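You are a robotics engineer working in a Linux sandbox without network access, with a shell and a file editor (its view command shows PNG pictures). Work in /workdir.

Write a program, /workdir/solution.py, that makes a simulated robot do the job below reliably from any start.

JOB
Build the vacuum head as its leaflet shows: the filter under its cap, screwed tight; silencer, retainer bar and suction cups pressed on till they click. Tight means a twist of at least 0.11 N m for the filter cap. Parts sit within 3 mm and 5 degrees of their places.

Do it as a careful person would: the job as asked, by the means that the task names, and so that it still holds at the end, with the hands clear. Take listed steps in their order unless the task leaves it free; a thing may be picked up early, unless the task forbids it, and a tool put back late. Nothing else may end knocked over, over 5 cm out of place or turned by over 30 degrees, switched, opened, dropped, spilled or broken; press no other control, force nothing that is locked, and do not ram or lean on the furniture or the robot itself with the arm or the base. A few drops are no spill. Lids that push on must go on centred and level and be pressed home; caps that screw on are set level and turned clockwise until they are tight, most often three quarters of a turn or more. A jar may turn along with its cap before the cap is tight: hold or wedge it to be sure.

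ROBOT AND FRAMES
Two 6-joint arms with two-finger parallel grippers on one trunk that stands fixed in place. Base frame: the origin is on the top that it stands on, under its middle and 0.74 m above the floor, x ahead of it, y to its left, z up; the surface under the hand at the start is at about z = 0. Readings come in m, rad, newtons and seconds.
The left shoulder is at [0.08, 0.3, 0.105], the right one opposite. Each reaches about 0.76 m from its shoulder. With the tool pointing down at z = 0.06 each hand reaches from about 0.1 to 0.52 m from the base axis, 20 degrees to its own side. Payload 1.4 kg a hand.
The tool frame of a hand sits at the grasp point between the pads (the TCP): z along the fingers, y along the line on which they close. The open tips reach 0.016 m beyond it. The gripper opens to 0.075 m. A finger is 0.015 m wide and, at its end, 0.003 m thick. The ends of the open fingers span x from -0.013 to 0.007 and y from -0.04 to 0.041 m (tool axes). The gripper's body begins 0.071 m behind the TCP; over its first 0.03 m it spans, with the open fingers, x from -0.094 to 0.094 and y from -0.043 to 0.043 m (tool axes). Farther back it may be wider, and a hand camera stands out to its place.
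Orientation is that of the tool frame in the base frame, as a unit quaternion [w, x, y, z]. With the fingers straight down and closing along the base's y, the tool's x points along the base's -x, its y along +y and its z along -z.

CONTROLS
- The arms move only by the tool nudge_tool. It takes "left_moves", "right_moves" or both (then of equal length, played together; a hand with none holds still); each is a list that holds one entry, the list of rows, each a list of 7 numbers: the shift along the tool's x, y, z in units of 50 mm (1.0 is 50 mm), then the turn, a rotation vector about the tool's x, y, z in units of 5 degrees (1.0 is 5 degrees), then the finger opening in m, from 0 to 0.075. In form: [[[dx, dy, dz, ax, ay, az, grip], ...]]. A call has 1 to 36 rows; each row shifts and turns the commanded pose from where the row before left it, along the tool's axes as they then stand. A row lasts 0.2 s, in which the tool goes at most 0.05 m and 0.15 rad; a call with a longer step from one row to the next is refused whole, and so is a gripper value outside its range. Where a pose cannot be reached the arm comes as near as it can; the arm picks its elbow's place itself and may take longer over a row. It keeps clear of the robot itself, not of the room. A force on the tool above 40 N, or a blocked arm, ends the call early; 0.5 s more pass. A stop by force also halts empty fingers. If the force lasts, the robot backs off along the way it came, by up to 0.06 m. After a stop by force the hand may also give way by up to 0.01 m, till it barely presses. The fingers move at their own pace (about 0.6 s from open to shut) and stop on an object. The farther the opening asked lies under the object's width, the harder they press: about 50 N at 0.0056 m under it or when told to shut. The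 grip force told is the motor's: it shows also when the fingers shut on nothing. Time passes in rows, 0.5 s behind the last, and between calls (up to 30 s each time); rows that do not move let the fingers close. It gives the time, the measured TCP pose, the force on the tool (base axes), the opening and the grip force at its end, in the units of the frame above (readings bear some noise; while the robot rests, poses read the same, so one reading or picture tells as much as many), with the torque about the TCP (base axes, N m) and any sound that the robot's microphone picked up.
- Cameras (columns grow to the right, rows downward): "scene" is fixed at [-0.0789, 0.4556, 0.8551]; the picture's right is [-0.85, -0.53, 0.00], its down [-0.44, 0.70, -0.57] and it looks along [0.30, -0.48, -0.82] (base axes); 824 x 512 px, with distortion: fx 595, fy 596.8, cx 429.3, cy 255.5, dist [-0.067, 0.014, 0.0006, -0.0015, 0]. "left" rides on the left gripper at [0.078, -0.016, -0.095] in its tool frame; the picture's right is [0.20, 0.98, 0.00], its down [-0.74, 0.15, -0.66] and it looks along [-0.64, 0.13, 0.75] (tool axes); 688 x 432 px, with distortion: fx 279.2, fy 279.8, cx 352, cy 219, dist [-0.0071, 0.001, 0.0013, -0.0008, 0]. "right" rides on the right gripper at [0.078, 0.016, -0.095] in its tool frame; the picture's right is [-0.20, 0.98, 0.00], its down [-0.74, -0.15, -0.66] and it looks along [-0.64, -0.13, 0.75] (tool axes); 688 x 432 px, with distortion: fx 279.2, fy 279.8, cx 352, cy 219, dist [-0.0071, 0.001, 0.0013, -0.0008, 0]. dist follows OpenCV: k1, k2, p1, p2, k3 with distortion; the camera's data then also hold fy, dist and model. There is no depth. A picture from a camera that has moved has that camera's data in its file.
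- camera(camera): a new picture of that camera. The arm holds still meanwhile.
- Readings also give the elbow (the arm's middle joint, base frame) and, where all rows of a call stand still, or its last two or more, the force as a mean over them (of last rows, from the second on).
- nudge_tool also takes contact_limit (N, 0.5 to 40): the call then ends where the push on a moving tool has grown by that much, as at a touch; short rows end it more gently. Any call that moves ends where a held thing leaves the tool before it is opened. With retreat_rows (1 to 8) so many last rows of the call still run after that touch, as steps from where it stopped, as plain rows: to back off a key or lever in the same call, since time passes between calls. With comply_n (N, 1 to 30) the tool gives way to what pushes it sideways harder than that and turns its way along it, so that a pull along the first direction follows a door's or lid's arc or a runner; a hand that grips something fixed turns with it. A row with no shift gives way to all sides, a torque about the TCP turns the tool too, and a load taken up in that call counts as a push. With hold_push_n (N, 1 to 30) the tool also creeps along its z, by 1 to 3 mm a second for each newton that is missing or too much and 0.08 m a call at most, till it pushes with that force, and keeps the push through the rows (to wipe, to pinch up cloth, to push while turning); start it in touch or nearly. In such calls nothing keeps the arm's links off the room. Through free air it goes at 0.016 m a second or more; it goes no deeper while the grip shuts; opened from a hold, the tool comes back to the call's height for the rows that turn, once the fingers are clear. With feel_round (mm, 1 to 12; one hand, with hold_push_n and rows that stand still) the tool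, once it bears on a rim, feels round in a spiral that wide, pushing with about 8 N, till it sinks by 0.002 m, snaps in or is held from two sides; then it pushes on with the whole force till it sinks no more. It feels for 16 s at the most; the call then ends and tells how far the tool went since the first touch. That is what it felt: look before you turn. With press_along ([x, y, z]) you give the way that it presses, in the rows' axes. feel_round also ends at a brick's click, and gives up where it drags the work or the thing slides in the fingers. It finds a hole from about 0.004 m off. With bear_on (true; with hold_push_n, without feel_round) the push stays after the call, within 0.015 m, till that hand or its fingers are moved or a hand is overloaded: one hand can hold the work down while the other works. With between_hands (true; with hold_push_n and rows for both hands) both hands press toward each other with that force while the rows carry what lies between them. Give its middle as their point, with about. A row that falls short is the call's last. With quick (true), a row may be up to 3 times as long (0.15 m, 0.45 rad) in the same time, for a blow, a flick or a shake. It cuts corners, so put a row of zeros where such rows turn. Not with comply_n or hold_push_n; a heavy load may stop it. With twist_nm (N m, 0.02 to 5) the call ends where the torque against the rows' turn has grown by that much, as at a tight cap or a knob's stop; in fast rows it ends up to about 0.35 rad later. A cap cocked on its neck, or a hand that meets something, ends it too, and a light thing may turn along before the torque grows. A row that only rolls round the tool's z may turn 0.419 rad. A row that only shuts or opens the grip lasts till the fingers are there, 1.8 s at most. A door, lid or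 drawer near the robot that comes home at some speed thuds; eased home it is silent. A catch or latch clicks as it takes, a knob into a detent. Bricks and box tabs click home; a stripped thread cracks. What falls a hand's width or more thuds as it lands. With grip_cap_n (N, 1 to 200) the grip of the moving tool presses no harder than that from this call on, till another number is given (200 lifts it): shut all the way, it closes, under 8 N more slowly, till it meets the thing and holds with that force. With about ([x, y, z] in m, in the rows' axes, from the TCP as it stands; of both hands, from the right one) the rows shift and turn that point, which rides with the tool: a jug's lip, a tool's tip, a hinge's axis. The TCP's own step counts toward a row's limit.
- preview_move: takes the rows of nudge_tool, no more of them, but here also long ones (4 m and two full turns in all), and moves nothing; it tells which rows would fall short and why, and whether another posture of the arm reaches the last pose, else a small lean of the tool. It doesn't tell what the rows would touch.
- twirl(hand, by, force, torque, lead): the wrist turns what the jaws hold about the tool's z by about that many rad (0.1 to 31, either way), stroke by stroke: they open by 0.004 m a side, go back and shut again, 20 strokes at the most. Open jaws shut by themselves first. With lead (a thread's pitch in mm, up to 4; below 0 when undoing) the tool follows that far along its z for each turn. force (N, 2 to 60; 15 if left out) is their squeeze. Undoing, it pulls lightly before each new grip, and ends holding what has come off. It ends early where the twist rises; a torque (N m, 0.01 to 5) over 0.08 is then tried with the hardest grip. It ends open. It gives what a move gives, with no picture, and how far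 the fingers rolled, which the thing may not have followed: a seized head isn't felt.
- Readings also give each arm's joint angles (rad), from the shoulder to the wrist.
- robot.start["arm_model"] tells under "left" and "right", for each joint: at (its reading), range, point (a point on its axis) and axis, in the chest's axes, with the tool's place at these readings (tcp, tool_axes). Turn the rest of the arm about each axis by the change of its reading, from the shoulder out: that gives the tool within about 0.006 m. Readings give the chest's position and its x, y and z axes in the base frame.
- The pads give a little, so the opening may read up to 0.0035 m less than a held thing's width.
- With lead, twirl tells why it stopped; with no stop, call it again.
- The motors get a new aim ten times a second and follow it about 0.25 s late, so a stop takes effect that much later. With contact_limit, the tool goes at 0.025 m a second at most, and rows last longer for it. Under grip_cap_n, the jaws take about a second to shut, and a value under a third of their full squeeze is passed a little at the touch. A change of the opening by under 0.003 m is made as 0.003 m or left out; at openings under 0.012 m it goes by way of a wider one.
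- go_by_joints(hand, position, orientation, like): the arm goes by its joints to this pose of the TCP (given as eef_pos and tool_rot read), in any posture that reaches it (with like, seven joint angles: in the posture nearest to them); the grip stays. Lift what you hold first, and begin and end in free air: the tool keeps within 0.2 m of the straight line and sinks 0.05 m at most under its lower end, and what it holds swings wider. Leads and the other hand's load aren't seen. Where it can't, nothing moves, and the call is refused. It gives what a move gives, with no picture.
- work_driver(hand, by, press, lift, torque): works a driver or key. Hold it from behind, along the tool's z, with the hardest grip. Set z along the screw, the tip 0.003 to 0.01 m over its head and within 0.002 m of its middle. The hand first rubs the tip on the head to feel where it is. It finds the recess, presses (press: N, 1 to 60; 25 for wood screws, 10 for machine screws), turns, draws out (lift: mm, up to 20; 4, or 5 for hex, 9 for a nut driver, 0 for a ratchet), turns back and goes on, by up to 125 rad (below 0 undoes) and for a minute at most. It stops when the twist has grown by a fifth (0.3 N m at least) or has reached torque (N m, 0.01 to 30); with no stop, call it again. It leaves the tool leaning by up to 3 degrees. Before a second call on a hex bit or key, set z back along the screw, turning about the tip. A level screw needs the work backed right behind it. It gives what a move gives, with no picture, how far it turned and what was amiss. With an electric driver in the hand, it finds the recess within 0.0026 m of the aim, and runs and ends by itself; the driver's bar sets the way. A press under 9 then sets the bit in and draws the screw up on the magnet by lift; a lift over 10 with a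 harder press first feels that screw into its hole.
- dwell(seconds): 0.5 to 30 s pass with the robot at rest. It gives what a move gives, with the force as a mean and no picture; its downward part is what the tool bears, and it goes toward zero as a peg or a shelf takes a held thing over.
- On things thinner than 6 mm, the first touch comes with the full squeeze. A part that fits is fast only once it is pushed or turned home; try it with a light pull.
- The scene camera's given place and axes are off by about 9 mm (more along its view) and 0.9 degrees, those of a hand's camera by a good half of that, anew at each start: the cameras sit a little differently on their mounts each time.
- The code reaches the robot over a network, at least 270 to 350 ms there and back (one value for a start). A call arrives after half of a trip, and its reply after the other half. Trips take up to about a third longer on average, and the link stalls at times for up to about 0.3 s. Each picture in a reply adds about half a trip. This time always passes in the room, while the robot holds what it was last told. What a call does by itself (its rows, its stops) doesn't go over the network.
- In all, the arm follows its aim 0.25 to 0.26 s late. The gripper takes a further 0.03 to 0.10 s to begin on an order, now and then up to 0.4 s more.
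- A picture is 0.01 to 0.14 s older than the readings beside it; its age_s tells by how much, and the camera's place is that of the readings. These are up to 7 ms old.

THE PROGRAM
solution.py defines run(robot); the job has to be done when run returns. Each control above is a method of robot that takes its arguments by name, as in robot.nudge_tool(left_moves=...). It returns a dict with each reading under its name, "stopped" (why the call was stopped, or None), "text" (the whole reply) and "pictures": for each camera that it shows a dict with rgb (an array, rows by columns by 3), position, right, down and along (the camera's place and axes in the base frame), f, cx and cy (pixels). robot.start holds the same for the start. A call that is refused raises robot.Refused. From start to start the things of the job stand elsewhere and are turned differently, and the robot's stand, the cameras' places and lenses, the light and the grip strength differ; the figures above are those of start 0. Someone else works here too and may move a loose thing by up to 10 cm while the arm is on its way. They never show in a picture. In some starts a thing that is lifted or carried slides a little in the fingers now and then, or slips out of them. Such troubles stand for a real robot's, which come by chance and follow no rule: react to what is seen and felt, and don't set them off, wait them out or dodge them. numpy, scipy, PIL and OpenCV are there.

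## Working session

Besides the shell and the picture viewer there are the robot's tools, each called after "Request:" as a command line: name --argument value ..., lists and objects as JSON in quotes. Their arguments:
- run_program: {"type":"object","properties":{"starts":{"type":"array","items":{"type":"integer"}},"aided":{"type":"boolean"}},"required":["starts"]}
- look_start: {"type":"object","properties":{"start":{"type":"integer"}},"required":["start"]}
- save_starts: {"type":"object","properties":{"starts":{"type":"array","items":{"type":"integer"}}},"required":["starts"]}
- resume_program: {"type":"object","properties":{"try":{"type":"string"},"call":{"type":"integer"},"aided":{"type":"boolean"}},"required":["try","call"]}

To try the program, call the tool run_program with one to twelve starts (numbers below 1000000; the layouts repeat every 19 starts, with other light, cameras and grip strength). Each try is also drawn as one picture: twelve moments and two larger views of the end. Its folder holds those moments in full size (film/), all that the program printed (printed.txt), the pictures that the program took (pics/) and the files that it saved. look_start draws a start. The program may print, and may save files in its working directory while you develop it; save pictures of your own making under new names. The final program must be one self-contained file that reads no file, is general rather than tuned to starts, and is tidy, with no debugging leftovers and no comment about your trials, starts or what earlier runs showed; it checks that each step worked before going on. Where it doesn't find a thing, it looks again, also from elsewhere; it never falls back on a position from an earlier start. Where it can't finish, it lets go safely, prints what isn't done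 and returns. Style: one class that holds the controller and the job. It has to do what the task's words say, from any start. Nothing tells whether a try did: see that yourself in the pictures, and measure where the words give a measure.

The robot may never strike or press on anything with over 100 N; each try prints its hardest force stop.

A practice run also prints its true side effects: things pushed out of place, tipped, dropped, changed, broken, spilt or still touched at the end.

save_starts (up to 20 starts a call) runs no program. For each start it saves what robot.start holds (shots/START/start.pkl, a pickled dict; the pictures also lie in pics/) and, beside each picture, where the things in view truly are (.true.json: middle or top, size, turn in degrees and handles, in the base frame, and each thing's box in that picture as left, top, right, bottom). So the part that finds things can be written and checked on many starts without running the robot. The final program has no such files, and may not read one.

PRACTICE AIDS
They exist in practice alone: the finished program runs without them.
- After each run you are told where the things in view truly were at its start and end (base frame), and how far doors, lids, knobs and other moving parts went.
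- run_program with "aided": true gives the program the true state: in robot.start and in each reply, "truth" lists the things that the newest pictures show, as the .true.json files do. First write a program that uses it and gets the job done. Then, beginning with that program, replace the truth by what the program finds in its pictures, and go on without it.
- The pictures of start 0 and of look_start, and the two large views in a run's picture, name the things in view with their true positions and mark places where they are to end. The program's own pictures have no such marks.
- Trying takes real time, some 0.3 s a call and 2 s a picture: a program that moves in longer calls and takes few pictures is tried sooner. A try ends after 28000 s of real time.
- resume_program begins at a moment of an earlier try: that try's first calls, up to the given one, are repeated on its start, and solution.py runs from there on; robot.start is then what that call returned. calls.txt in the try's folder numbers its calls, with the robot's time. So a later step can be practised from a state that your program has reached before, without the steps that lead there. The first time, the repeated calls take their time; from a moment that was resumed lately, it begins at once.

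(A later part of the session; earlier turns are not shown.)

```bash
cd /workdir && cat src/q_align.py src/r_carry.py; cat tr.py dev.py
```

```text
    # ------------------------------------------------------------ lining up

    def assembly_outline(self, eye):
        """The edges of the body and of all that is mounted on it."""
        mounted = [moved_outline(part.kind.outline, part.pose) for part in self.parts if part.mounted]
        return stacked(outline(eye) for outline in [body_outline, *mounted])

    def anchor(self, view):
        """Takes a view's camera pose from the body or else from the whole assembly; gives the last fit tried."""
        cores = [solid + [0, 0, 0, 0.0012] for solid in self.screens()]
        cores += [placed(self.body, core) for core in BODY_CORES]
        targets = [(self.body_view(view), body_outline),
                   (changed(view, blockers=view.hands + cores), self.assembly_outline)]
        searches = ([0.0015] * 3 + [0.005] * 3, (5, 3, 2, 2)), ([0.002] * 3 + [0.008] * 3, (14, 9, 5, 3, 2, 2))
        for (seen, outline), (spread, reaches) in product(targets, searches):
            fit = fit_outline([seen], outline, self.body, spread, reaches)
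            view.anchored = fit.quality > (0.6 if outline is body_outline else 0.55) and fit.count > 30
            if view.anchored:
                view.fix = inverse(view.tool) @ self.body @ inverse(fit.pose) @ view.tool
                self.locate(view)
                break
        return fit

    def anchored_views(self, hands):
        """New pictures by the hands, anchored where possible; notices if the body is not where it was."""
        views = [self.photograph(hand) for hand in hands]
        fits = [self.anchor(view) for view in views]
        shifts = [np.linalg.norm(view.fix[:3, 3]) for view in views if view.anchored]
        missing = not shifts and any(fit.count > 60 for fit in fits)
        self.outdated |= missing or min(shifts, default=0.0) > 0.005
        require(not missing, "the body does not show where it was")
        return views

    def watch(self, hand, part, keep_off):
        """Takes a hand to where it sees a part and the body from beside the other hand, clear of that one's poses."""
        point, other, mount = self.part_pose(part)[:3, 3], OTHER[hand], self.mount[hand]
        heading, pitch, roll, distance, right, down = self.random.uniform(
            [0, -0.3, -2, 0.11, -0.8, -0.6], [2 * np.pi, 1.2, 2, 0.35, 0.8, 0.45], (12000, 6)).T
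        aims = apply(mount, distance[:, None] * unit(np.c_[right, down, np.ones(len(down))]))
        poses = hand_pose(point, heading, pitch) @ turn("z", roll) @ shift(*-aims.T)
        fingers = hand_shape(hand, round(self.opening(hand) / MM)).solids[:5]
        poses = poses[(self.slack(hand, poses) > 0.04) & ~hidden(aims, mount[:3, 3], fingers)]
        poses = poses[self.clearance(hand, poses, self.opening(hand), self.obstacles(),
                                     other=self.other_balls(hand, keep_off)) > 0.016]
        sights = (poses @ mount)[:, :3, 3] - point
        merits = (0.1 + np.abs(unit(sights) @ self.tool(other)[:3, 1])) / np.linalg.norm(sights, axis=1)
        hands = [placed(self.tool(other), solid) for solid in hand_shape(other, round(self.opening(other) / MM)).solids]
        solids = self.part_view(Record(hands=hands), part).blockers
        spots = np.vstack([point + corners([-0.005, 0.005], [-0.005, 0.005], [0, 0.006]),
                           apply(self.body, box_edge(*BLOCK, TOP + 0.001, 0.02)[0])])

        def merit(k):
            camera = poses[k] @ mount
            local = apply(inverse(camera), spots)
            shown = np.all(np.abs(local[:, :2]) < [1.15, 0.72] * local[:, 2:], 1) & ~hidden(
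                spots, camera[:3, 3], solids + [placed(poses[k], solid) for solid in fingers])
            return merits[k] * shown[:8].mean() * (0.1 + min(shown[8:].mean(), 0.6))

        order = sorted(np.argsort(-merits)[:300], key=merit, reverse=True)
        return any(self.travel(hand, poses[order[rank]]) for rank in (0, 1, 3, 7, 15, 31) if rank < len(order))

    def fit_held(self, part, views, wobble):
        """Finds how a part lies in the fingers; the first view is that of the hand that holds it."""
        tool, shaded = views[0].tool, [self.part_view(view, part) for view in views]
        spread = [0.003, 0.0006, 0.003, 0.01, 0.06, 0.01]
        fit = fit_part(shaded, part.kind, tool @ part.pose, tool, spread, wobble)
        if fit.quality < 0.7:
            slips = [tool @ shift(x, 0, z) @ turn("y", angle * DEG) @ part.pose
                     for x, z, angle in product((-0.005, 0, 0.005), (-0.004, 0, 0.006), (-20, 0, 20))]
            fits = [fit_part(shaded, part.kind, pose, tool, spread, wobble, (8, 5, 3, 2)) for pose in slips]
            rival = max(fits, key=lambda other: other.quality * other.count)
            if rival.quality * rival.count > 1.15 * fit.quality * fit.count:
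                fit = fit_part(shaded, part.kind, rival.pose, tool, spread, wobble)
        if fit.quality > 0.4:
            part.pose = inverse(tool) @ fit.pose
        return fit.quality > 0.4

    def see_held(self, part, hands):
        """Where new pictures by the hands, the holding one first, show a held part."""
        views = self.anchored_views(hands)
        self.check_hold(part.hand)
        require(self.fit_held(part, views, wobbles(views)), "it does not show in the fingers")
        return views[0].tool @ part.pose

    def line_up(self, part, goal, depth, hands):
        """Brings a held part to a pose, depth above its seat, till the pictures show it there; gives its pose."""
        hand, spots = part.hand, part.kind.balls[:, :3]
        for moves in range(6):
            now = self.see_held(part, hands)
            wanted = shift(*goal[:3, 3] - now[:3, 3]) @ righted(now, UP)
            if not part.kind.round:
                wanted = min(goal @ part.kind.turns, key=lambda pose: -pose[:3, 0] @ now[:3, 0])
            miss = apply(wanted, spots) - apply(now, spots)
            allowed = 0.0004 + 0.0001 * moves + 0.02 * spots[:, 2]
            if moves == 5 or (np.linalg.norm(miss[:, :2], axis=1) < allowed).all() and abs(miss[:, 2].mean()) < 0.003:
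                return now
            tool = wanted @ inverse(now) @ self.tool(hand)
            lowering = shift(z=np.array([0, -depth]))
            gaps = self.clearance(hand, lowering @ wanted @ inverse(part.pose), self.opening(hand), self.obstacles(),
                                  other=self.other_balls(hand))
            require(gaps.min() > -self.leeway and self.slack(hand, lowering @ tool).min() > -0.02
                    and angle_between(now[:3, 2], UP) < 12 * DEG, "it has shifted in the fingers")
            self.follow(hand, [shift(z=0.005) @ tool], 0.01, rest=0, ending=self.swing_in(hand, shift(z=0.005) @ tool)
                        + list(self.as_read(hand, shift(z=np.array([0.0025, 0, 0])) @ tool)))

    # ------------------------------------------------------------ picking and carrying

    def go(self, hand, goal, onward=()):
        """Travels to a pose, with the other hand out of the way if need be, and checks the load."""
        other = OTHER[hand]
        arrived = self.travel(hand, goal, onward)
        if not arrived and not self.reading["stopped"] and not self.held[other] and self.park(other):
            arrived = self.travel(hand, goal, onward)
        if not arrived and not self.reading["stopped"]:
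            self.barred[hand].append(goal)
        self.check_hold(hand)
        require(arrived, "the way is blocked")

    def check_hold(self, hand):
        part = self.held[hand]
        if part and self.reading["stopped"]:
            self.set_grip(hand, 0.0)
        if part and self.opening(hand) < 0.004:
            self.held[hand] = None
            self.forget(part)
            require(False, "it slipped out of the fingers")

    def take(self, hand, part, tool, grasp, width):
        """Feels its way to a pose and takes over a part that it has in that grasp there; else backs off."""
        opening = self.grip[hand]
        self.slide(hand, tool @ shift(z=-0.02), 0.02, rest=0)
        stopped = self.slide(hand, tool, 0.006, contact_limit=7)
        if not stopped or np.linalg.norm((self.felt_tool(hand) - tool)[:3, 3]) < 0.003:
            self.set_grip(hand, 0.0, part.kind.squeeze)
            if 0.45 * width < self.opening(hand) < width + (0.0015 if part.hand else 0.006):
                part.hand, part.pose, part.width = hand, inverse(grasp), width
                self.held[hand] = part
                return True
        self.back_off(hand, opening)
        return False

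    def back_off(self, hand, opening):
        """Opens the fingers and draws them back along their length."""
        self.set_grip(hand, opening)
        self.held[hand] = None
        self.slide(hand, self.tool(hand) @ shift(z=-STAND_OFF), rest=0)

    def pick(self, part, hand, grasp, width, room):
        self.park(OTHER[hand])
        self.set_grip(hand, width + room)
        self.go(hand, part.pose @ grasp @ shift(z=-STAND_OFF), [part.pose @ grasp])
        fit = fit_part([self.part_view(self.photograph(hand), part)], part.kind, part.pose, np.eye(4),
                       [0.003, 0.003, 0.001, 0.02, 0.02, 0.05], 0.0001)
        if fit.quality > 0.6:
            part.pose = fit.pose
        if fit.quality < 0.4 or not self.take(hand, part, part.pose @ grasp, grasp, width):
            self.blanks.append(middle_of(part.kind, part.pose))
            self.forget(part)
            require(False, "it is no longer there" if fit.quality < 0.4 else "the fingers did not get hold of it")
        self.slide(hand, shift(z=0.03) @ self.tool(hand), 0.01)
        self.check_hold(hand)

    def hand_over(self, part, step):
        giver, taker = part.hand, OTHER[part.hand]
        self.park(taker)
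        for _, (place, grasp, width) in zip(range(4), self.handover_choices(part, step)):
            self.go(giver, place)
            self.set_grip(taker, width + PICK_ROOM)
            tool = self.part_pose(part) @ grasp
            if self.travel(taker, tool @ shift(z=-STAND_OFF), [tool]):
                break
        else:
            require(False, "there is no way to hand it over")
        views, expected = [self.photograph(giver), self.photograph(taker)], self.part_pose(part)
        self.check_hold(giver)
        require(self.fit_held(part, views, 0.0007), "it does not show in the fingers")
        pose = views[0].tool @ part.pose
        fit = fit_part([self.part_view(views[1], part)], part.kind, pose, pose, [0.0012] * 3 + [0.01] * 3, 0.0001)
        pose = fit.pose if fit.quality > 0.4 else pose
        require(np.linalg.norm((pose @ grasp - expected @ grasp)[:3, 3]) < 0.006, "it has slid in the fingers")
        require(self.take(taker, part, pose @ grasp, grasp, width), "the other hand did not get hold of it")
        self.back_off(giver, self.opening(giver) + PICK_ROOM)
        self.check_hold(taker)

    def set_down(self, part):
        """Lowers a held part onto a free spot of the table, in as steady an attitude as it can, and lets go."""
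        hand, bench, count = part.hand, self.obstacles(), 3000
        self.park(OTHER[hand])
        spots = np.c_[self.random.uniform([0.18, -0.4], [0.4, 0.4], (count, 2)), np.full(count, 0.004)]
        points = np.c_[spots, np.zeros(count)][:, None]
        room = np.minimum(solid_gap(points, bench.solids[1:]), ball_gap(points, bench.balls)) - part.kind.radius
        tools = (shift(*spots.T) @ turn("z", self.random.uniform(-np.pi, np.pi, count))
                 @ turn("y", np.pi + self.random.uniform(-0.5, 0.5, count)))
        load = move_balls(tools, self.load_balls(hand))
        lowest = np.minimum((load[..., 2] - load[..., 3]).min(1), tools[:, 2, 3] - FINGERTIP - 0.003)
        tools = shift(z=-lowest) @ tools
        upright = np.abs((tools @ part.pose)[:, 2, 2])
        scores = (np.minimum(room, 0.05) / 0.03 - np.minimum(np.arccos(upright), np.arcsin(upright) + 0.1)
                  - 2 * np.linalg.norm(spots[:, :2] - [0.3, self.tool(hand)[1, 3]], axis=1))
        scores[self.slack(hand, np.array([tools, shift(z=0.05) @ tools])).min(0) < 0.03] = -np.inf
        for k in np.argsort(-scores)[:40]:
            if (np.isfinite(scores[k]) and self.clearance(hand, tools[[k]], part.width + PICK_ROOM, bench)[0] > 0.002
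                    and self.travel(hand, shift(z=0.05) @ tools[k], tools[[k]])):
                self.slide(hand, tools[k], 0.006, contact_limit=4)
                self.back_off(hand, self.opening(hand) + PICK_ROOM)
                return self.forget(part)
            self.check_hold(hand)
        require(False, "there is nowhere to put it down")

    def make_room(self, part):
        """Takes a loose neighbour that is in the way of a part to a free spot."""
        neighbours = [other for other in self.parts if other is not part and not other.mounted
                      and np.linalg.norm(other.pose[:3, 3] - part.pose[:3, 3]) < 0.12]
        for other in sorted(neighbours, key=lambda other: np.linalg.norm(other.pose[:3, 3] - part.pose[:3, 3])):
            choice = self.choose_pick([other])
            if choice:
                self.pick(*choice)
                return self.set_down(other)
        self.outdated = True
        require(False, "no hand can get at it")

    def fetch(self, step):
        """Gets a part for the step into a hand that can seat it; gives the part and the tool's pose at the seat."""
        for _ in range(6):
            part = self.in_hand
            if part and part.kind is step.kind:
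                tools, scores = self.seating_scores(part.hand, part, step, self.present_grasp(part))
                if np.isfinite(scores.max()):
                    return part, tools[scores.argmax(), 0]
                self.hand_over(part, step)
            elif part:
                self.set_down(part)
            else:
                parts = self.loose_parts(step.kind)
                choice = self.choose_pick(parts, step)
                if choice:
                    self.pick(*choice)
                else:
                    self.make_room(parts[0])
        require(False, "no hand can bring it to its place")
"""dev tracing subclass"""
from exp import *
import functools, time
def fmt(x):
    if isinstance(x,Record): return getattr(getattr(x,'kind',x),'name','R')
    if isinstance(x,np.ndarray): return 'T%s'%(x[:3,3]*1000).round().astype(int) if x.shape==(4,4) else 'A%s'%(x.shape,)
    if isinstance(x,float): return '%.4f'%x
    if isinstance(x,tuple): return '('+','.join(fmt(y) for y in x)+')'
    if isinstance(x,list): return 'L%d'%len(x)
    return str(x)[:60]
BUDGET=1500
class Traced(Dev):
    depth=0
    def log(s,*a): say('  '*s.depth+' '.join(str(x) for x in a))
    def take_reply(s,r):
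        if s.robot.calls>BUDGET: raise KeyError('call budget')
        h=[l for l in r['text'].splitlines() if l.startswith('heard') or 'reach' in l or 'leant' in l]
        if h or r['stopped']: s.log('#%d'%s.robot.calls,'!!',h,r['stopped'])
        return super().take_reply(r)
    def true_rel(s,part):
        T=s.robot.truth
        if not T: return ''
        bt=[t for t in T if t['name']=='vacuum head body']
        if not bt: return ''
        B=inverse(shift(*bt[0]['centre'][:2])@turn('z',bt[0]['yaw']*DEG)); me=apply(inverse(s.body),middle_of(part.kind,s.part_pose(part)))
        c=[(apply(B,t['centre']),t) for t in T if t['name']==NAME[part.kind.name]]
        if not c: return ''
        p,t=min(c,key=lambda c:np.linalg.norm(c[0]-me)); return 'true %s tilt %s'%((p*1000).round(1),t['tilt'])
    def fit_held(s,part,views,wobble):
        old=part.pose; ok=super().fit_held(part,views,wobble); m=lambda P:middle_of(part.kind,P)
        if not ok or np.ndim(wobble)==0 or np.abs(m(part.pose)-m(old)).max()>0.001: s.log('held',len(views),[getattr(v,'anchored','-') for v in views],'d',((m(part.pose)-m(old))*1000).round(1),'ang %.1f'%np.degrees(angle_between(old[:3,2],part.pose[:3,2])),LAST[-1],'at',(m(inverse(s.body)@views[0].tool@part.pose)*1000).round(1),s.true_rel(part))
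        return ok
    def line_up(s,part,goal,depth,hands):
        c=s.robot.calls; s.lining=True; P=super().line_up(part,goal,depth,hands); s.lining=False
        s.log('lined',(s.robot.calls-c)//(1+len(hands)),[v.anchored for v in s.shots[-len(hands):]],LAST[-1],'miss',((P-goal)[:3,3]*1000).round(1),'at',(middle_of(part.kind,inverse(s.body)@P)*1000).round(1),s.true_rel(part)); return P
    def anchor(s,view):
        f=super().anchor(view); d=np.linalg.norm(view.fix[:3,3])
        if not view.anchored or d>0.003: s.log('#%d'%s.robot.calls,'anchor',view.hand,view.anchored,'q%.2f/%d'%(f.quality,f.count),(view.fix[:3,3]*1000).round(1))
        return f
    def seat_offset(s,part,step,views):
        o=super().seat_offset(part,step,views); s.log('seat offset',fmt(o),[v.anchored for v in views],'q',LAST[-int(np.ceil(step.entry/0.005)):],s.true_rel(part)); return o
    def take(s,hand,part,tool,grasp,width):
        ok=super().take(hand,part,tool,grasp,width); e=inverse(tool)@s.felt_tool(hand)
        s.log('take',hand,ok,'w %.1f of %.1f'%(s.opening(hand)*1000,width*1000),'N',s.reading[hand+'_gripper_force'],'err',(e[:3,3]*1000).round(1),'tilt %.0f'%np.degrees(angle_between(tool[:3,2],-UP)),'h %.0f'%(tool[2,3]*1000),LAST[-1]); return ok
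    def send(s,hand,targets,**k):
        r=super().send(hand,targets,**k)
        if s.verbose: s.log('#%d'%s.robot.calls,'lag',((s.felt_tool(hand)-s.tool(hand))[:3,3]*1000).round(1),'z %.1f'%(s.felt_tool(hand)[2,3]*1000),'F',s.force(hand).round(1),'Tz',s.reading[hand+'_ft_torque'][2],'w',s.opening(hand))
        return r
    verbose=0
    def carry_out(s,step):
        k=[x is step for x in STEPS].index(True)
        if k<s.first: return True
        s.depth=0; os.path.exists('s%d.pkl'%k) or s.dump('s%d'%k); s.log('=== step',k,step.kind.name,'call',s.robot.calls); return super().carry_out(step)
    first=0
    def map_bench(s,views):
        super().map_bench(views); s.log('map',len(s.boards),len(s.cloth),*[p.kind.name[-3:] for p in s.parts if not p.mounted and not p.hand])
    def allowed(s,hand,poses):
        ok=super().allowed(hand,poses)
        if not ok: s.log('#%d'%s.robot.calls,'PREVIEW',fmt(poses[-1]),s.robot.log[-1][2]['text'][:150])
        return ok
    def travel(s,hand,goal,onward=()):
        ok=super().travel(hand,goal,onward)
        if not ok: s.log('#%d'%s.robot.calls,'no travel',hand,fmt(goal))
        return ok
    def check_hold(s,hand):
        if s.held[hand] and s.opening(hand)<0.004: s.log('#%d'%s.robot.calls,'LOST',hand)
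        super().check_hold(hand)
LAST=['']
_fp=vh.fit_part
def _fit_part(*a,**k):
    f=_fp(*a,**k); LAST.append('q%.2f/%d'%(f.quality,f.count)); del LAST[:-30]; return f
vh.fit_part=_fit_part
def traced(name,verbose=0):
    def f(s,*a,**k):
        s.log('#%d t%.0f cpu%.0f'%(s.robot.calls,s.reading['time'],time.process_time()),name,*[fmt(x) for x in a]); s.depth+=1; s.verbose+=verbose
        try:
            r=getattr(super(Traced,s),name)(*a,**k)
            if r is not None and r is not True: s.log('->',fmt(r))
            return r
        except RuntimeError as e: s.log('SETBACK',e); raise
        finally: s.depth-=1; s.verbose-=verbose
    setattr(Traced,name,f)
for n in ('mount_part','pick','hand_over','insert','regrip','set_down','watch','survey','find_body','make_room'): traced(n)
for n in ('lower','push','screw_on','tighten'): traced(n,1)
class Aided(Traced):
    def loose_parts(s,kind):
        return [p for p in s.parts if p.kind is kind and not p.mounted and not p.hand]
def session(robot,src,f,name='s',cls=Aided):
    robot=Log(robot); b=cls.load(robot,src)
    if not b.parts: b.from_truth(); b.leaflets=np.array([[-0.85,0,0.53,0.85*0.47]])
    for p in b.parts: p.misses=getattr(p,'misses',0)
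    try: f(b)
    except Exception: say(traceback.format_exc())
    say('calls',robot.calls); b.dump(name); robot.save()

def full(robot,src=None,last=99,cls=None):
    robot=Log(robot)
    try:
        if src:
            b=Traced.load(robot,src); b.first=int(src.split('/s')[-1]); b.depth=b.verbose=0
            for k,step in enumerate(STEPS[:last+1]):
                if not b.carry_out(step): break
            else:
                if last>=len(STEPS)-1: [b.park(h) for h in SIDE]
        else: b=(cls or Traced)(robot); b.build()
    except Exception: say(traceback.format_exc())
    say('END calls',robot.calls,'t',b.reading['time'],'cpu',time.process_time()); b.dump('end'); robot.save()

class Deaf(Traced):
    def take_reply(s,r):
        p=s.in_hand; f=p.fast if p else 0; r=super().take_reply(r)
        if p: p.fast=f
        return r
    def see_held(s,part,hands):
        P=super().see_held(part,hands)
        if not getattr(s,'lining',0): s.log('SEEN',(middle_of(part.kind,inverse(s.body)@P)*1000).round(1),s.true_rel(part))
        return P
"""development helpers: logging wrapper around robot"""
import numpy as np, pickle, time, os, sys, traceback
from kin import *
np.set_printoptions(precision=4,suppress=True,linewidth=200)
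_out=open('out.txt','a') if os.getcwd().startswith('/workdir/runs') else None
def say(*a): print(*a,file=_out,flush=True)
class Log:
    def __init__(s,robot,calls=0):
        s.r=robot; s.log=[('start',{},s.strip(robot.start))]; s.start=robot.start; s.Refused=robot.Refused; s.last=dict(robot.start); s.calls=calls; s.truth=robot.start.get('truth')
    def strip(s,r):
        r=dict(r); r['pictures']={}
        return r
    def __getattr__(s,name):
        f=getattr(s.r,name)
        def call(**k):
            s.calls+=1
            r=f(**k); s.log.append((name,k,s.strip(r)))
            if 'left_eef_pos' in r: s.last=r
            if r.get('truth'): s.truth=r['truth']
            return r
        return call
    def save(s): pickle.dump(s.log,open('log.pkl','wb'))
def pose(r,h): return np.array(r[h+'_eef_pos']),q2R(r[h+'_tool_rot'])
```

```bash
cd /workdir && cat src/b_vision.py | sed -n 1,240p; cat exp.py; cat t27.py; cat t59.py; cat t35.py
```

```text
# ---------------------------------------------------------------- pictures

ANY, DARK, BRIGHT = np.zeros(3), np.full(3, -0.33), np.full(3, 0.33)
BRASS, BLUE = np.array([0.25, 0.35, -0.6]), np.array([-0.55, 0.0, 0.55])
GREEN, ORANGE = np.array([-0.45, 0.8, -0.35]), np.array([0.6, -0.3, -0.3])
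NO_FIT = Record(pose=np.eye(4), information=np.zeros((6, 6)), quality=0.0, count=0)


def make_view(picture):
    """A picture with its lens data and the camera's pose as read."""
    axes = np.array([picture["right"], picture["down"], picture["along"]], float).T
    pose = shift(*picture["position"])
    pose[:3, :3] = Rotation.from_matrix(axes).as_matrix()
    return Record(rgb=cv2.GaussianBlur(np.asarray(picture["rgb"], np.uint8), (0, 0), 0.6), pose=pose,
                  focal=np.array([picture["f"], picture.get("fy", picture["f"])]),
                  centre=np.array([picture["cx"], picture["cy"]]),
                  dist=np.array(picture.get("dist", np.zeros(5)), float), blockers=[])


def project(view, points):
    """The pixels of world points; those behind or far beside the camera land outside the picture."""
    local = (points - view.pose[:3, 3]) @ view.pose[:3, :3]
    depth = np.maximum(local[..., 2], 1e-3)
    x, y = np.clip(local[..., 0] / depth, -2, 2), np.clip(local[..., 1] / depth, -2, 2)
    k1, k2, p1, p2, k3 = view.dist
    r = x * x + y * y
    gain = 1 + r * (k1 + r * (k2 + r * k3))
    return view.centre + view.focal * np.stack([x * gain + 2 * p1 * x * y + p2 * (r + 2 * x * x),
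                                                y * gain + p1 * (r + 2 * y * y) + 2 * p2 * x * y], -1)


def inside(view, pixels, border=3):
    return np.all((pixels > border) & (pixels < np.array(view.rgb.shape[1::-1]) - 1 - border), -1)


def sample(image, pixels, how=cv2.INTER_LINEAR):
    """The image's values at a two-dimensional array of pixels."""
    values = cv2.remap(image, pixels.astype(np.float32), None, how, borderMode=cv2.BORDER_REPLICATE)
    return values.astype(np.float32)


def stacked(pieces):
    """Joins tuples of arrays entry by entry."""
    return tuple(np.vstack(column) for column in zip(*pieces))


def circle_edge(x, y, z, radius, count):
    """Points, tangents and outward directions of a level circle."""
    angles = (np.arange(count) + 0.5) * 2 * np.pi / count
    outward = np.c_[np.cos(angles), np.sin(angles), np.zeros(count)]
    return np.array([x, y, z]) + radius * outward, np.cross(UP, outward), outward


def box_edge(xs, ys, z, spacing):
    """Points, tangents and outward directions of a level rectangle."""
    loop = corners(xs, ys, [z])[[0, 2, 3, 1, 0]]
    points, tangents = [], []
    for start, end in zip(loop, loop[1:]):
        count = max(2, int(np.linalg.norm(end - start) / spacing))
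        points.append(np.linspace(start, end, count + 2)[1:-1])
        tangents.append(np.tile(unit(end - start), (count, 1)))
    return np.vstack(points), np.vstack(tangents), np.cross(np.vstack(tangents), UP)


def upright_edges(xs, ys, zs):
    """Points, tangents and outward directions of the upright edges of a box round the origin."""
    points = corners(xs, ys, zs)
    return points, np.tile(UP, (len(points), 1)), unit(np.sign(points) * [1, 1, 0])


def edge_model(edges, solids=()):
    """Joins (edge, look, side) entries; side 1 keeps the edge where it faces the eye, -1 where it faces away."""
    points, tangents, outward = stacked(edge for edge, _, _ in edges)
    looks = np.vstack([np.tile(look, (len(edge[0]), 1)) for edge, look, _ in edges])
    sides = np.concatenate([np.full(len(edge[0]), side) for edge, _, side in edges])

    def outline(eye):
        facing = np.sum(unit(eye - points) * outward, 1)
        keep = ((sides == 0) | (sides * facing > 0.08)) & ~hidden(points, eye, solids)
        normals = np.cross(points - eye, tangents)
        normals *= np.sign(np.sum(normals * outward, 1))[:, None]
        return points[keep], normals[keep], looks[keep]

    return outline


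def meets_profile(profile, points, eye):
    """Which lines of sight through the points meet the round solid with this (z, radius) profile."""
    (low, radius), (rise, growth) = profile[:-1].T, np.diff(profile, axis=0).T
    slope = growth / np.maximum(rise, 1e-9)
    x, y, z = points.T[:, :, None]
    dx, dy, dz = unit(points - eye).T[:, :, None]
    dz = np.where(np.abs(dz) < 1e-6, 1e-6, dz)
    ends = np.sort([(low - z) / dz, (low + rise - z) / dz], 0)
    width, widening = radius + slope * (z - low), slope * dz
    a, b = dx * dx + dy * dy - widening ** 2, x * dx + y * dy - width * widening
    t = np.array([*ends, np.clip(-b / np.maximum(a, 1e-9), *ends)])
    return ((a * t * t + 2 * b * t + x * x + y * y - width ** 2 < 0).any(0) & (rise > 0)).any(1)


def round_outline(profile, look, holes=()):
    """The silhouette of a round part about its z, and the dark holes (z, radius, facing) in its ends."""
    rim_points, rim_tangents, rim_outward = stacked(circle_edge(0, 0, z, radius, 12 + int(radius / 0.0006))
                                                    for z, radius in profile)
    sides = np.array([(*point, (end[1] - start[1]) / (end[0] - start[0])) for start, end in zip(profile, profile[1:])
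                      for point in np.linspace(start, end, int((end[0] - start[0]) / 0.002) + 2)[1:-1]] * 2)
    heights, radii, slopes = sides.T
    flanks = np.repeat([1, -1], len(sides) // 2)
    hole_edges = [(circle_edge(0, 0, z, radius, 10 + int(radius / MM)), z, facing) for z, radius, facing in holes]

    def outline(eye):
        cosine = (radii + slopes * (eye[2] - heights)) / max(np.hypot(eye[0], eye[1]), 1e-9)
        angles = np.arctan2(eye[1], eye[0]) + flanks * np.arccos(np.clip(cosine, -1, 1))
        outward = np.c_[np.cos(angles), np.sin(angles), np.zeros(len(angles))]
        real = np.abs(cosine) < 1
        points = np.vstack([rim_points, (radii[:, None] * outward + heights[:, None] * UP)[real]])
        normals = np.vstack([np.cross(rim_points - eye, rim_tangents), (outward - slopes[:, None] * UP)[real]])
        normals = unit(normals * np.sign(np.sum(normals * np.vstack([rim_outward, outward[real]]), 1))[:, None])
        keep = ~meets_profile(profile, points + 0.0002 * normals, eye)
        found = [(points[keep], normals[keep], np.tile(look, (keep.sum(), 1)))]
        for (points, tangents, outward), z, facing in hole_edges:
            if facing * unit(eye - z * UP)[2] > 0.45:
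                normals = np.cross(points - eye, tangents)
                found.append((points, normals * np.sign(np.sum(normals * outward, 1))[:, None],
                              np.tile(DARK * look.any(), (len(points), 1))))
        return stacked(found)

    return outline


def slab_outline(xs, ys, height, look, holes):
    """The silhouette of a slab, and the holes (x, y, radius) in it where it is seen from above."""
    points, tangents, outward = stacked(box_edge(xs, ys, z, 0.004) for z in (0.0, height))
    upward = np.sign(points[:, 2] - height / 2)
    hole_outline = edge_model([(circle_edge(x, y, height, radius, 14), ANY, 0) for x, y, radius in holes])

    def outline(eye):
        keep = (np.sum((eye - points) * outward, 1) > 0) != (upward * (eye - points)[:, 2] > 0)
        normals = np.cross(points - eye, tangents)
        normals *= np.sign(np.sum(normals * (points - height / 2 * UP), 1))[:, None]
        rim = points[keep], normals[keep], np.tile(look, (keep.sum(), 1))
        return stacked([rim, hole_outline(eye)]) if unit(eye - height * UP)[2] > 0.45 else rim

    return outline


def moved_outline(outline, pose):
    back = inverse(pose)

    def moved(eye):
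        points, normals, looks = outline(apply(back, eye))
        return apply(pose, points), normals @ back[:3, :3], looks

    return moved


def visible_outline(view, outline, pose):
    """The outline's points that the view can show: (points, pixels, picture normals, pixel gradients, looks)."""
    local = inverse(view.pose) @ pose
    points, normals, looks = outline(inverse(local)[:3, 3])
    world = apply(pose, points)
    pixels = project(view, world)
    keep = inside(view, pixels, 5) & ~hidden(world, view.pose[:3, 3], view.blockers)
    across = (normals @ local[:3, :3].T)[:, :2]
    length = np.maximum(np.linalg.norm(across, axis=1), 1e-12)
    slopes = normals * (view.focal[0] / (length * np.maximum(apply(local, points)[:, 2], 1e-3)))[:, None]
    return points[keep], pixels[keep], unit(across)[keep], slopes[keep], looks[keep]


def contrast(inner, outer, looks):
    """How clearly the colour changes from inner to outer in the way that the looks expect, from 0 to 1."""
    change = np.log(inner + 12) - np.log(outer + 12)
    expected = np.where(looks.any(-1), np.sum(change * looks, -1), np.abs(change).mean(-1))
    return np.clip(expected / 0.2, 0, 1)


def find_edges(view, pixels, across, looks, reach):
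    """Seeks an edge along each normal; gives the offsets in pixels and the edges' clearness."""
    steps = np.arange(-reach - 2, reach + 2.1, 0.5)
    line = pixels[:, None] + steps[:, None] * across[:, None]
    along = 0.8 * across[:, None, ::-1] * [1, -1]
    colours = np.maximum(sum(sample(view.rgb, line + k * along, cv2.INTER_CUBIC) for k in (-1, 0, 1)) / 3, 0)
    slope = np.linalg.norm(colours[:, 4:-2] - colours[:, 2:-4], axis=2)
    before, peak, after = slope[:, :-2], slope[:, 1:-1], slope[:, 2:]
    clear = contrast(colours[:, 1:-7], colours[:, 7:-1], looks[:, None]) * ((peak >= before) & (peak > after))
    offsets = steps[4:-4] + 0.25 * (after - before) / np.maximum(2 * peak - before - after, 1e-6)
    merit = clear * peak ** 0.3 * np.exp(-0.5 * (steps[4:-4] / reach) ** 2)
    best = np.arange(len(pixels)), merit.argmax(1)
    return np.clip(offsets[best], -reach, reach), np.where(clear[best] > 0.2, clear[best], 0.0)


def fit_outline(views, outline, guess, spread, reaches, start=None, wobble=1e-5):
    """Fits a thing's pose to its edges in the views.

    spread is the guess's uncertainty in the thing's axes and wobble that of each camera's place. The result has
    the pose, the information that the pictures gave on it, the share of the outline that was found (quality)
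    and the number of its points in view (count).
    """
    pose = guess if start is None else start
    prior = np.diag(np.r_[spread, 0.25, np.repeat(np.broadcast_to(wobble, len(views)), 3)] ** -2.0)
    drift = np.zeros(len(prior))
    result = changed(NO_FIT, pose=pose)
    for reach in reaches:
        found = []
        for k, view in enumerate(views):
            own = slice(7 + 3 * k, 10 + 3 * k)
            points, pixels, across, slopes, looks = visible_outline(view, outline, pose @ shift(*drift[own]))
            if len(points):
                rows = np.c_[slopes, np.cross(points, slopes), np.ones(len(points)),
                             np.zeros((len(points), 3 * len(views)))]
                rows[:, own] = slopes
                found.append((rows, *find_edges(view, pixels, across, looks, reach)))
        if not found:
            break
        rows, offsets, clear = (np.concatenate(column) for column in zip(*found))
        drift[:6], step = to_step(inverse(guess) @ pose), np.zeros(len(prior))
        for scale in np.geomspace(reach, max(0.4, reach / 6), 6):
            weights = clear / (1 + ((offsets - rows @ step) / scale) ** 2) ** 2 / max(0.7, reach / 3) ** 2
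            normal = rows.T @ (weights[:, None] * rows) + prior
            step = np.linalg.solve(normal, rows.T @ (weights * offsets) - prior @ drift)
        pose = pose @ to_pose(step[:6])
        drift[7:] += step[7:]
        near = np.abs(offsets - rows @ step) < 0.7 + 0.0002 * np.linalg.norm(rows[:, :3], axis=1)
        result = Record(pose=pose, count=len(rows), quality=float(np.mean(near & (clear > 0))),
                        information=np.linalg.inv(np.linalg.inv(normal)[:6, :6]) - prior[:6, :6])
    return result


def slide_onto_edges(view, outline, pose, reach):
    """Shifts a pose across the view, by up to reach pixels, to where its outline meets most edges."""
    points, pixels, across, _, looks = visible_outline(view, outline, pose)
    if len(points) < 10:
        return pose
    moves = corners(np.arange(-reach, reach + 1, 1.5), np.arange(-reach, reach + 1, 1.5), [0])[:, :2]
    spots = pixels + moves[:, None]
    scores = contrast(sample(view.rgb, spots - 2.5 * across), sample(view.rgb, spots + 2.5 * across), looks).sum(1)
    depth = apply(inverse(view.pose) @ pose, points)[:, 2].mean()
    return shift(*view.pose[:3, :2] @ (moves[scores.argmax()] / view.focal * depth)) @ pose

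from harness import *
def rep(b,hand,tag=''):
    r=b.reading; T=b.felt_tool(hand); C=b.tool(hand); p=b.held[hand]
    rel=apply(inverse(b.body),(T@p.pose)[:3,3] if p else T[:3,3])*1000
    extra=[l for l in r['text'].splitlines() if not any(l.startswith(k) for k in ('time','left_','right_','chest','left joints','right joints'))]
    say('#%d'%b.robot.calls,tag,'at',rel.round(1),'cmd-felt',((C-T)[:3,3]*1000).round(1),'F',r[hand+'_ft_force'],r.get(hand+'_mean force',''),'T',r[hand+'_ft_torque'],'w',r[hand+'_gripper_width'],r[hand+'_gripper_force'],'t',r['time'],'|',r['stopped'],extra)
def truth_of(b,name,near):
    F=b.frame(b.things()); best=None
    for t in b.robot.truth or []:
        if t['name']==name:
            p=apply(F,t['centre'])
            if best is None or np.linalg.norm(p-near)<np.linalg.norm(best[0]-near): best=(p,t)
    if best: say('   truth',name,(apply(inverse(b.body),best[0])*1000).round(1),{k:v for k,v in best[1].items() if k not in('name','box','size')})
NAME={k.name:n for n,k in KINDS.items()}
def shot(b,hand,part):
    v=b.photograph(hand); truth_of(b,NAME[part.kind.name],b.part_pose(part)[:3,3]); return v
def part_of(b,kind,near=None):
    ps=[p for p in b.parts if p.kind is kind and not p.mounted]
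    return ps[0] if near is None else min(ps,key=lambda p:np.linalg.norm(p.pose[:2,3]-near))
def refit(b,part,views):
    f=fit_outline(views,part.kind.outline,part.pose,[.003]*3+[.03,.03,.001 if part.kind.round else .05],(6,4,3,2,2))
    say('   refit',(to_step(inverse(part.pose)@f.pose)*[1000,1000,1000,57,57,57]).round(1),'q %.2f'%f.quality,f.count); return f
def pick(b,hand,part,a,g,squeeze=20,room=0.012):
    G=part.kind.turns[a]@part.kind.grasps.poses[g]; w=part.kind.grasps.widths[g]
    say('pick',part.kind.name,hand,'G',(part.kind.grasps.poses[g][:3,3]*1000).round(1),'tilt %.0f'%np.degrees(np.arctan2(part.kind.grasps.poses[g][0,2],-part.kind.grasps.poses[g][2,2])))
    if b.grip[hand]<0.07: b.set_grip(hand,0.075)
    assert b.travel(hand,part.pose@G@shift(z=-0.06))
    v=shot(b,hand,part); f=refit(b,part,[v])
    if f.quality>0.5: part.pose=f.pose
    b.set_grip(hand,w+room)
    b.slide(hand,part.pose@G@shift(z=-0.02),0.02,rest=0); b.slide(hand,part.pose@G,0.008); rep(b,hand,'down')
    b.set_grip(hand,0,squeeze); rep(b,hand,'shut')
    part.pose=inverse(b.felt_tool(hand))@part.pose; part.hand=hand; b.held[hand]=part
    b.slide(hand,shift(z=0.03)@b.tool(hand)); rep(b,hand,'up')
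def inhand(b,hand,part,v):
    f=fit_outline([v],part.kind.outline,v.tool@part.pose,[.002]*3+[.03,.03,.001 if part.kind.round else .03],(6,4,3,2,2))
    new=inverse(v.tool)@f.pose; say('   inhand',((new-part.pose)[:3,3]*1000).round(1),'axis',(new-part.pose)[:3,2].round(3),'q %.2f'%f.quality,f.count); return new
def watch(b,hand,point,avoid=None):
    bench=b.obstacles(); other=b.other_balls(hand); o=OTHER[hand]; To=b.tool(o)
    C=np.array([hand_pose(point,h*DEG,pi*DEG)@shift(-0.02,0,-d) for h,pi,d in product(range(-180,180,15),(15,30,45,60),(0.06,0.09,0.12,0.15))])
    C=C[b.slack(hand,C)>0.04]; C=C[b.clearance(hand,C,0.075,bench,other=other)>0.025]
    eye=(C@b.mount[hand])[:,:3,3]; sol=[placed(To,s) for s in hand_shape(o,20).solids]
    free=np.array([not hidden(np.array([point]),e,sol)[0] for e in eye])
    sc=-np.linalg.norm(eye-point,axis=1)*8+np.abs(unit(eye-point)@To[:3,1])+2*free
    return b.travel(hand,C[sc.argmax()])
def over(b,hand,part,goal,rise,a,g):
    """carry to rise above the goal, correct by own picture"""
    T=goal@part.kind.turns[a]@part.kind.grasps.poses[g]
    assert b.travel(hand,shift(z=rise+0.012)@T)
    return T
def aim(b,hand,part,goal_body,rise,off=(0,0)):
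    v=shot(b,hand,part); fb=b.track_body(v); say('   body',(to_step(inverse(b.body)@fb.pose)*[1000,1000,1000,57,57,57]).round(1),'q %.2f'%fb.quality,fb.count)
    new=inhand(b,hand,part,v)
    goal=(fb.pose if fb.quality>0.6 else b.body)@goal_body; now=v.tool@part.pose
    d=goal[:3,3]+rise*UP+np.r_[off,0]-now[:3,3]; b.slide(hand,shift(*d)@b.tool(hand),0.008); rep(b,hand,'aimed')
def release(b,hand,part,w,goal_body=None):
    b.set_grip(hand,w+0.008); rep(b,hand,'open')
    part.pose=goal_body; part.mounted=True; part.hand=None; b.held[hand]=None
    b.slide(hand,b.tool(hand)@shift(z=-0.04)); rep(b,hand,'back')
def best(b,hand,part,goal,rise,mask=None):
    Tp,Sp=b.grasp_scores(hand,part,part.pose,0.03,0.012); Tq,Sq=b.grasp_scores(hand,part,goal,rise,0.006)
    S=Sp.max(0)+Sq.max(0)
    if mask is not None: S=np.where(mask,S,-np.inf)
    g=S.argmax(); say('best',S[g]); assert np.isfinite(S[g]); return Sp[:,g].argmax(),Sq[:,g].argmax(),g
def down(b,hand,d,stride=0.002,tag='',**k):
    s=b.slide(hand,shift(z=-d)@b.tool(hand),stride,rest=0 if k else 2,**k); rep(b,hand,'down %.1f %s %s'%(d*1000,k,tag)); return s
def session(robot,src,f,name='s'):
    robot=Log(robot); b=Dev.load(robot,src)
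    if not b.parts: b.from_truth(); b.leaflets=np.array([[-0.85,0,0.53,0.85*0.47]])
    try: f(b)
    except Exception: say(traceback.format_exc())
    say('calls',robot.calls); b.dump(name); robot.save()
def aim2(b,hand,part,gb,rise):
    o=OTHER[hand]; b.set_grip(o,0.075) if b.grip[o]<0.07 else 0
    ok=b.watch(o,b.part_pose(part)[:3,3],part,b.tool(hand)[:3,1])
    v=b.anchored_view(hand); truth_of(b,NAME[part.kind.name],b.part_pose(part)[:3,3]); w=b.anchored_view(o)
    for vs in ([v],[v,w]):
        f=b.fit_held(part,vs); say('   held',len(vs),[x.anchored for x in vs],((f.pose-part.pose)[:3,3]*1000).round(1),(f.pose-part.pose)[:3,2].round(3),'q %.2f'%f.quality,f.count,'-> middle',(apply(inverse(b.body)@v.tool@f.pose,[0,0,part.kind.length/2])*1000).round(1))
    part.pose=f.pose; c=b.robot.calls
    v=b.line_up(part,shift(z=rise)@b.body@gb,v); P=inverse(b.body)@v.tool@part.pose
    say('   lined up',(b.robot.calls-c)//2,((P-gb)[:3,3]*1000).round(2),P[:3,2].round(3)); truth_of(b,NAME[part.kind.name],b.part_pose(part)[:3,3]); rep(b,hand,'aimed')
def handover_plan(b,giver,part,taker_scores,n=4000):
    taker=OTHER[giver]; K=part.kind; Gs=K.grasps
    Tg=inverse(part.pose); sg=hand_shape(giver,round(b.opening(giver)/MM))
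    idx=np.flatnonzero(np.isfinite(taker_scores)); T=(K.turns[:,None]@Gs.poses[idx]).reshape(-1,4,4); gi=np.tile(idx,len(K.turns)); gaps=np.zeros(len(T)); big=np.zeros(len(T))
    for w in np.unique(Gs.widths[gi]):
        m=Gs.widths[gi]==w; st=hand_shape(taker,round((w+0.012)/MM)); rel=part.pose@T[m]
        gaps[m]=np.minimum(solid_gap(move_balls(rel,st.edges),sg.solids),solid_gap(move_balls(inverse(rel),sg.edges),st.solids))
        big[m]=np.min([solid_gap(move_balls(rel,st.camera),sg.solids),solid_gap(move_balls(inverse(rel),sg.camera),st.solids),ball_gap(move_balls(rel,st.camera),sg.camera),solid_gap(move_balls(rel,st.edges),sg.solids[4:])],0)
    sc=np.where((gaps>0.003)&(big>0.02),taker_scores[gi]+np.minimum(gaps,0.008)/0.004+np.minimum(big,0.05)/0.025,-np.inf)
    order=[k for k in np.argsort(-sc)[:60] if np.isfinite(sc[k])]; say('relative configs',np.isfinite(sc).sum())
    rng=np.random.default_rng(1); H=shift(rng.uniform(0.2,0.38,n),rng.uniform(-0.1,0.1,n),rng.uniform(0.13,0.22,n)); H[:,:3,:3]=Rotation.random(n,random_state=1).as_matrix()
    s1=arm_joints(giver,H@Tg)[1]; H=H[s1>0.1]; s1=s1[s1>0.1]; out=[]
    for k in order:
        s=np.minimum(s1,np.minimum(arm_joints(taker,H@T[k])[1],arm_joints(taker,H@T[k]@shift(z=-0.04))[1]))
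        for j in np.argsort(-s)[:4]:
            if s[j]>0.12: out.append((sc[k]+min(s[j],0.4)*3,k,j))
    bench=b.obstacles()
    for s,k,j in sorted(out,reverse=True):
        A,B=H[j]@Tg,H[j]@T[k]
        ga=b.clearance(giver,A[None],b.opening(giver),bench)[0]; gb_=b.clearance(taker,np.array([B,B@shift(z=-0.04)]),0.06,bench).min()
        la,lb=link_balls(giver,arm_joints(giver,A)[0]),link_balls(taker,arm_joints(taker,B)[0])
        if min(ga,gb_)>0.02 and ball_gap(la,lb)>0.03:
            G=Gs.poses[gi[k]]; say('handover at',H[j][:3,3],H[j][:3,2],'gap',gaps[k],big[k],'taker G',(G[:3,3]*1000).round(1),'tilt %.0f'%np.degrees(np.arctan2(G[0,2],-G[2,2])),'angle between tools %.0f'%np.degrees(angle_between(A[:3,2],B[:3,2])))
            return A,T[k],gi[k]
def handover(b,giver,part,plan,squeeze=25):
    A,T,g=plan; taker=OTHER[giver]; w=part.kind.grasps.widths[g]
    assert b.travel(giver,A); rep(b,giver,'giver')
    assert b.travel(taker,b.part_pose(part)@T@shift(z=-0.06))
    v=shot(b,giver,part); u=shot(b,taker,part)
    f=b.fit_held(part,[v,u]); say('   held',((f.pose-part.pose)[:3,3]*1000).round(1),(f.pose-part.pose)[:3,2].round(3),'q %.2f'%f.quality,f.count)
    f=refit(b,Record(kind=part.kind,pose=b.part_pose(part)),[b.shaded(u,part)]); P=f.pose
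    b.set_grip(taker,w+0.012)
    b.slide(taker,P@T@shift(z=-0.02),0.02,rest=0); rep(b,taker,'near'); b.slide(taker,P@T,0.008); rep(b,taker,'at'); rep(b,giver,'giver')
    shot(b,taker,part); shot(b,giver,part)
    b.set_grip(taker,0,squeeze); rep(b,taker,'shut'); rep(b,giver,'giver')
    part.pose=inverse(b.felt_tool(taker))@P; part.hand=taker; b.held[taker]=part; b.held[giver]=None
    b.set_grip(giver,b.opening(giver)+0.014); b.slide(giver,b.tool(giver)@shift(z=-0.05)); rep(b,giver,'giver back'); rep(b,taker,'taker')
def via_handover(b,giver,part,gb,rise,squeeze=25):
    taker=OTHER[giver]; K=part.kind; Tp,Sp=b.grasp_scores(giver,part,part.pose,0.03,0.012); Tq,Sq=b.grasp_scores(taker,part,b.body@gb,rise,0.006)
    S=Sp.max(0)-K.grasps.poses[:,2,3]/0.012+1.0*K.grasps.poses[:,2,2]; old=part.pose; op=b.reading[giver+'_gripper_width']
    for g in np.argsort(-S)[:20]:
        part.pose=inverse(K.grasps.poses[g]); b.reading=dict(b.reading); b.reading[giver+'_gripper_width']=K.grasps.widths[g]; part.hand=giver
        plan=handover_plan(b,giver,part,Sq.max(0)); part.hand=None
        if plan: break
    part.pose=old; b.reading[giver+'_gripper_width']=op
    pick(b,giver,part,Sp[:,g].argmax(),g,squeeze)
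    plan=handover_plan(b,giver,part,Sq.max(0)); handover(b,giver,part,plan,squeeze)
    return Sq[:,plan[2]].argmax(),plan[2]
def jac(hand,q,point):
    T=arm_frames(hand,q)[-1]; U=arm_frames(hand,q+1e-5*np.eye(6))[-1]
    return np.c_[(apply(U,[point])[:,0]-apply(T,point))/1e-5,Rotation.from_matrix(U[:,:3,:3]@T[:3,:3].T).as_rotvec()/1e-5].T
KP=np.array([400,400,200,30,30,30.])
def ff(b,h,base,point,F,K=KP):
    q=arm_joints(h,base)[0]; return arm_frames(h,q+jac(h,q,point)[:3].T@F/K)[-1]
def jrep(b,h):
    r=b.reading; qc=arm_joints(h,b.command[h])[0]; qa=np.delete(r[h+'_joint angles'],2); qa=arm_joints(h,b.read_pose(h))[0]
    tau=jac(h,qa,np.zeros(3)).T@np.r_[b.force(h),r[h+'_ft_torque']]; say('      dq',((qa-qc)*1000).round(1),'tau',tau.round(2))
from sv import *
import time
for k in eval(sys.argv[1]):
    b=Dev.load(None,'../tmp/map%d'%k); t0=time.process_time(); out=[]
    for i,st in enumerate(STEPS):
        parts=[p for p in b.parts if p.kind is st.kind and not p.mounted]
        ch=b.choose_pick(parts,st)
        if ch is None:
            part=parts[0]
            out.append('%s:NONE(pick %s seat %s)'%(st.kind.name,[int(np.isfinite(b.grasp_scores(h,part,part.pose,0.03,PICK_ROOM)[1]).sum()) for h in SIDE],''))
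        else:
            part,hand,g,w,_=ch; s='%s %s%d'%(hand[0],'E' if abs(g[2,1])>.5 else 't',np.degrees(angle_between(g[:3,2],-UP)))
            part.hand,part.pose,part.width=hand,inverse(g),w; b.held[hand]=part
            for n in range(3):
                b.reading[part.hand+'_gripper_width']=part.width
                if np.isfinite(b.seating_scores(part.hand,part,st,b.present_grasp(part))[1].max()): break
                c=next(b.handover_choices(part,st),None)
                if c is None: s+=' NOHO'; break
                b.held[part.hand]=None; part.hand=OTHER[part.hand]; part.pose=inverse(c[1]); part.width=c[2]; b.held[part.hand]=part; s+='>t%d'%np.degrees(angle_between(c[1][:3,2],-UP))
            else: s+=' LOOP'
            b.held[part.hand]=None; out.append(st.kind.name[-4:]+':'+s)
            for h in SIDE: b.reading[h+'_gripper_width']=0.075
        part.hand=None; part.mounted=True; part.pose=st.seat
    print(k,'%.0fs'%(time.process_time()-t0),' | '.join(out),flush=True)
"""final tilts and places"""
from harness import *
import glob
for f in sorted(sum((glob.glob('runs/%s_*/log.pkl'%r) for r in sys.argv[1:]),[])):
    L=pickle.load(open(f,'rb')); T=[r['truth'] for n,k,r in L if r.get('truth')][-1]
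    print(f[5:-8],[(t['name'][-4:],t['tilt']) for t in T if t['name'] in KINDS and t['tilt'] not in (0,180)],len([t for t in T if t['name'] in KINDS]))
print([t for t in T if t['name']=='filter cap'])
"""t35.py RUN/pkl calls...: crops round the TCP of the holder (first view's hand), zoomed"""
from harness import *
b=Dev.load(None,sys.argv[1]); lo,hi=int(sys.argv[2]),int(sys.argv[3]); half=float(sys.argv[4]) if len(sys.argv)>4 else 0.045
vs=[fill(v) for v in b.shots if lo<=v.call<=hi]; ims=[]
for v in vs:
    if v.hand==vs[0].hand: p=(v.tool@shift(z=0.012))[:3,3]
    im=crop(v,p,half,330); cv2.putText(im,'%d %s %s'%(v.call,v.hand,getattr(v,'anchored','')),(5,15),0,0.5,(255,0,0)); ims.append(im)
sheet(ims,4,'tmp/m.png',1.4)
```

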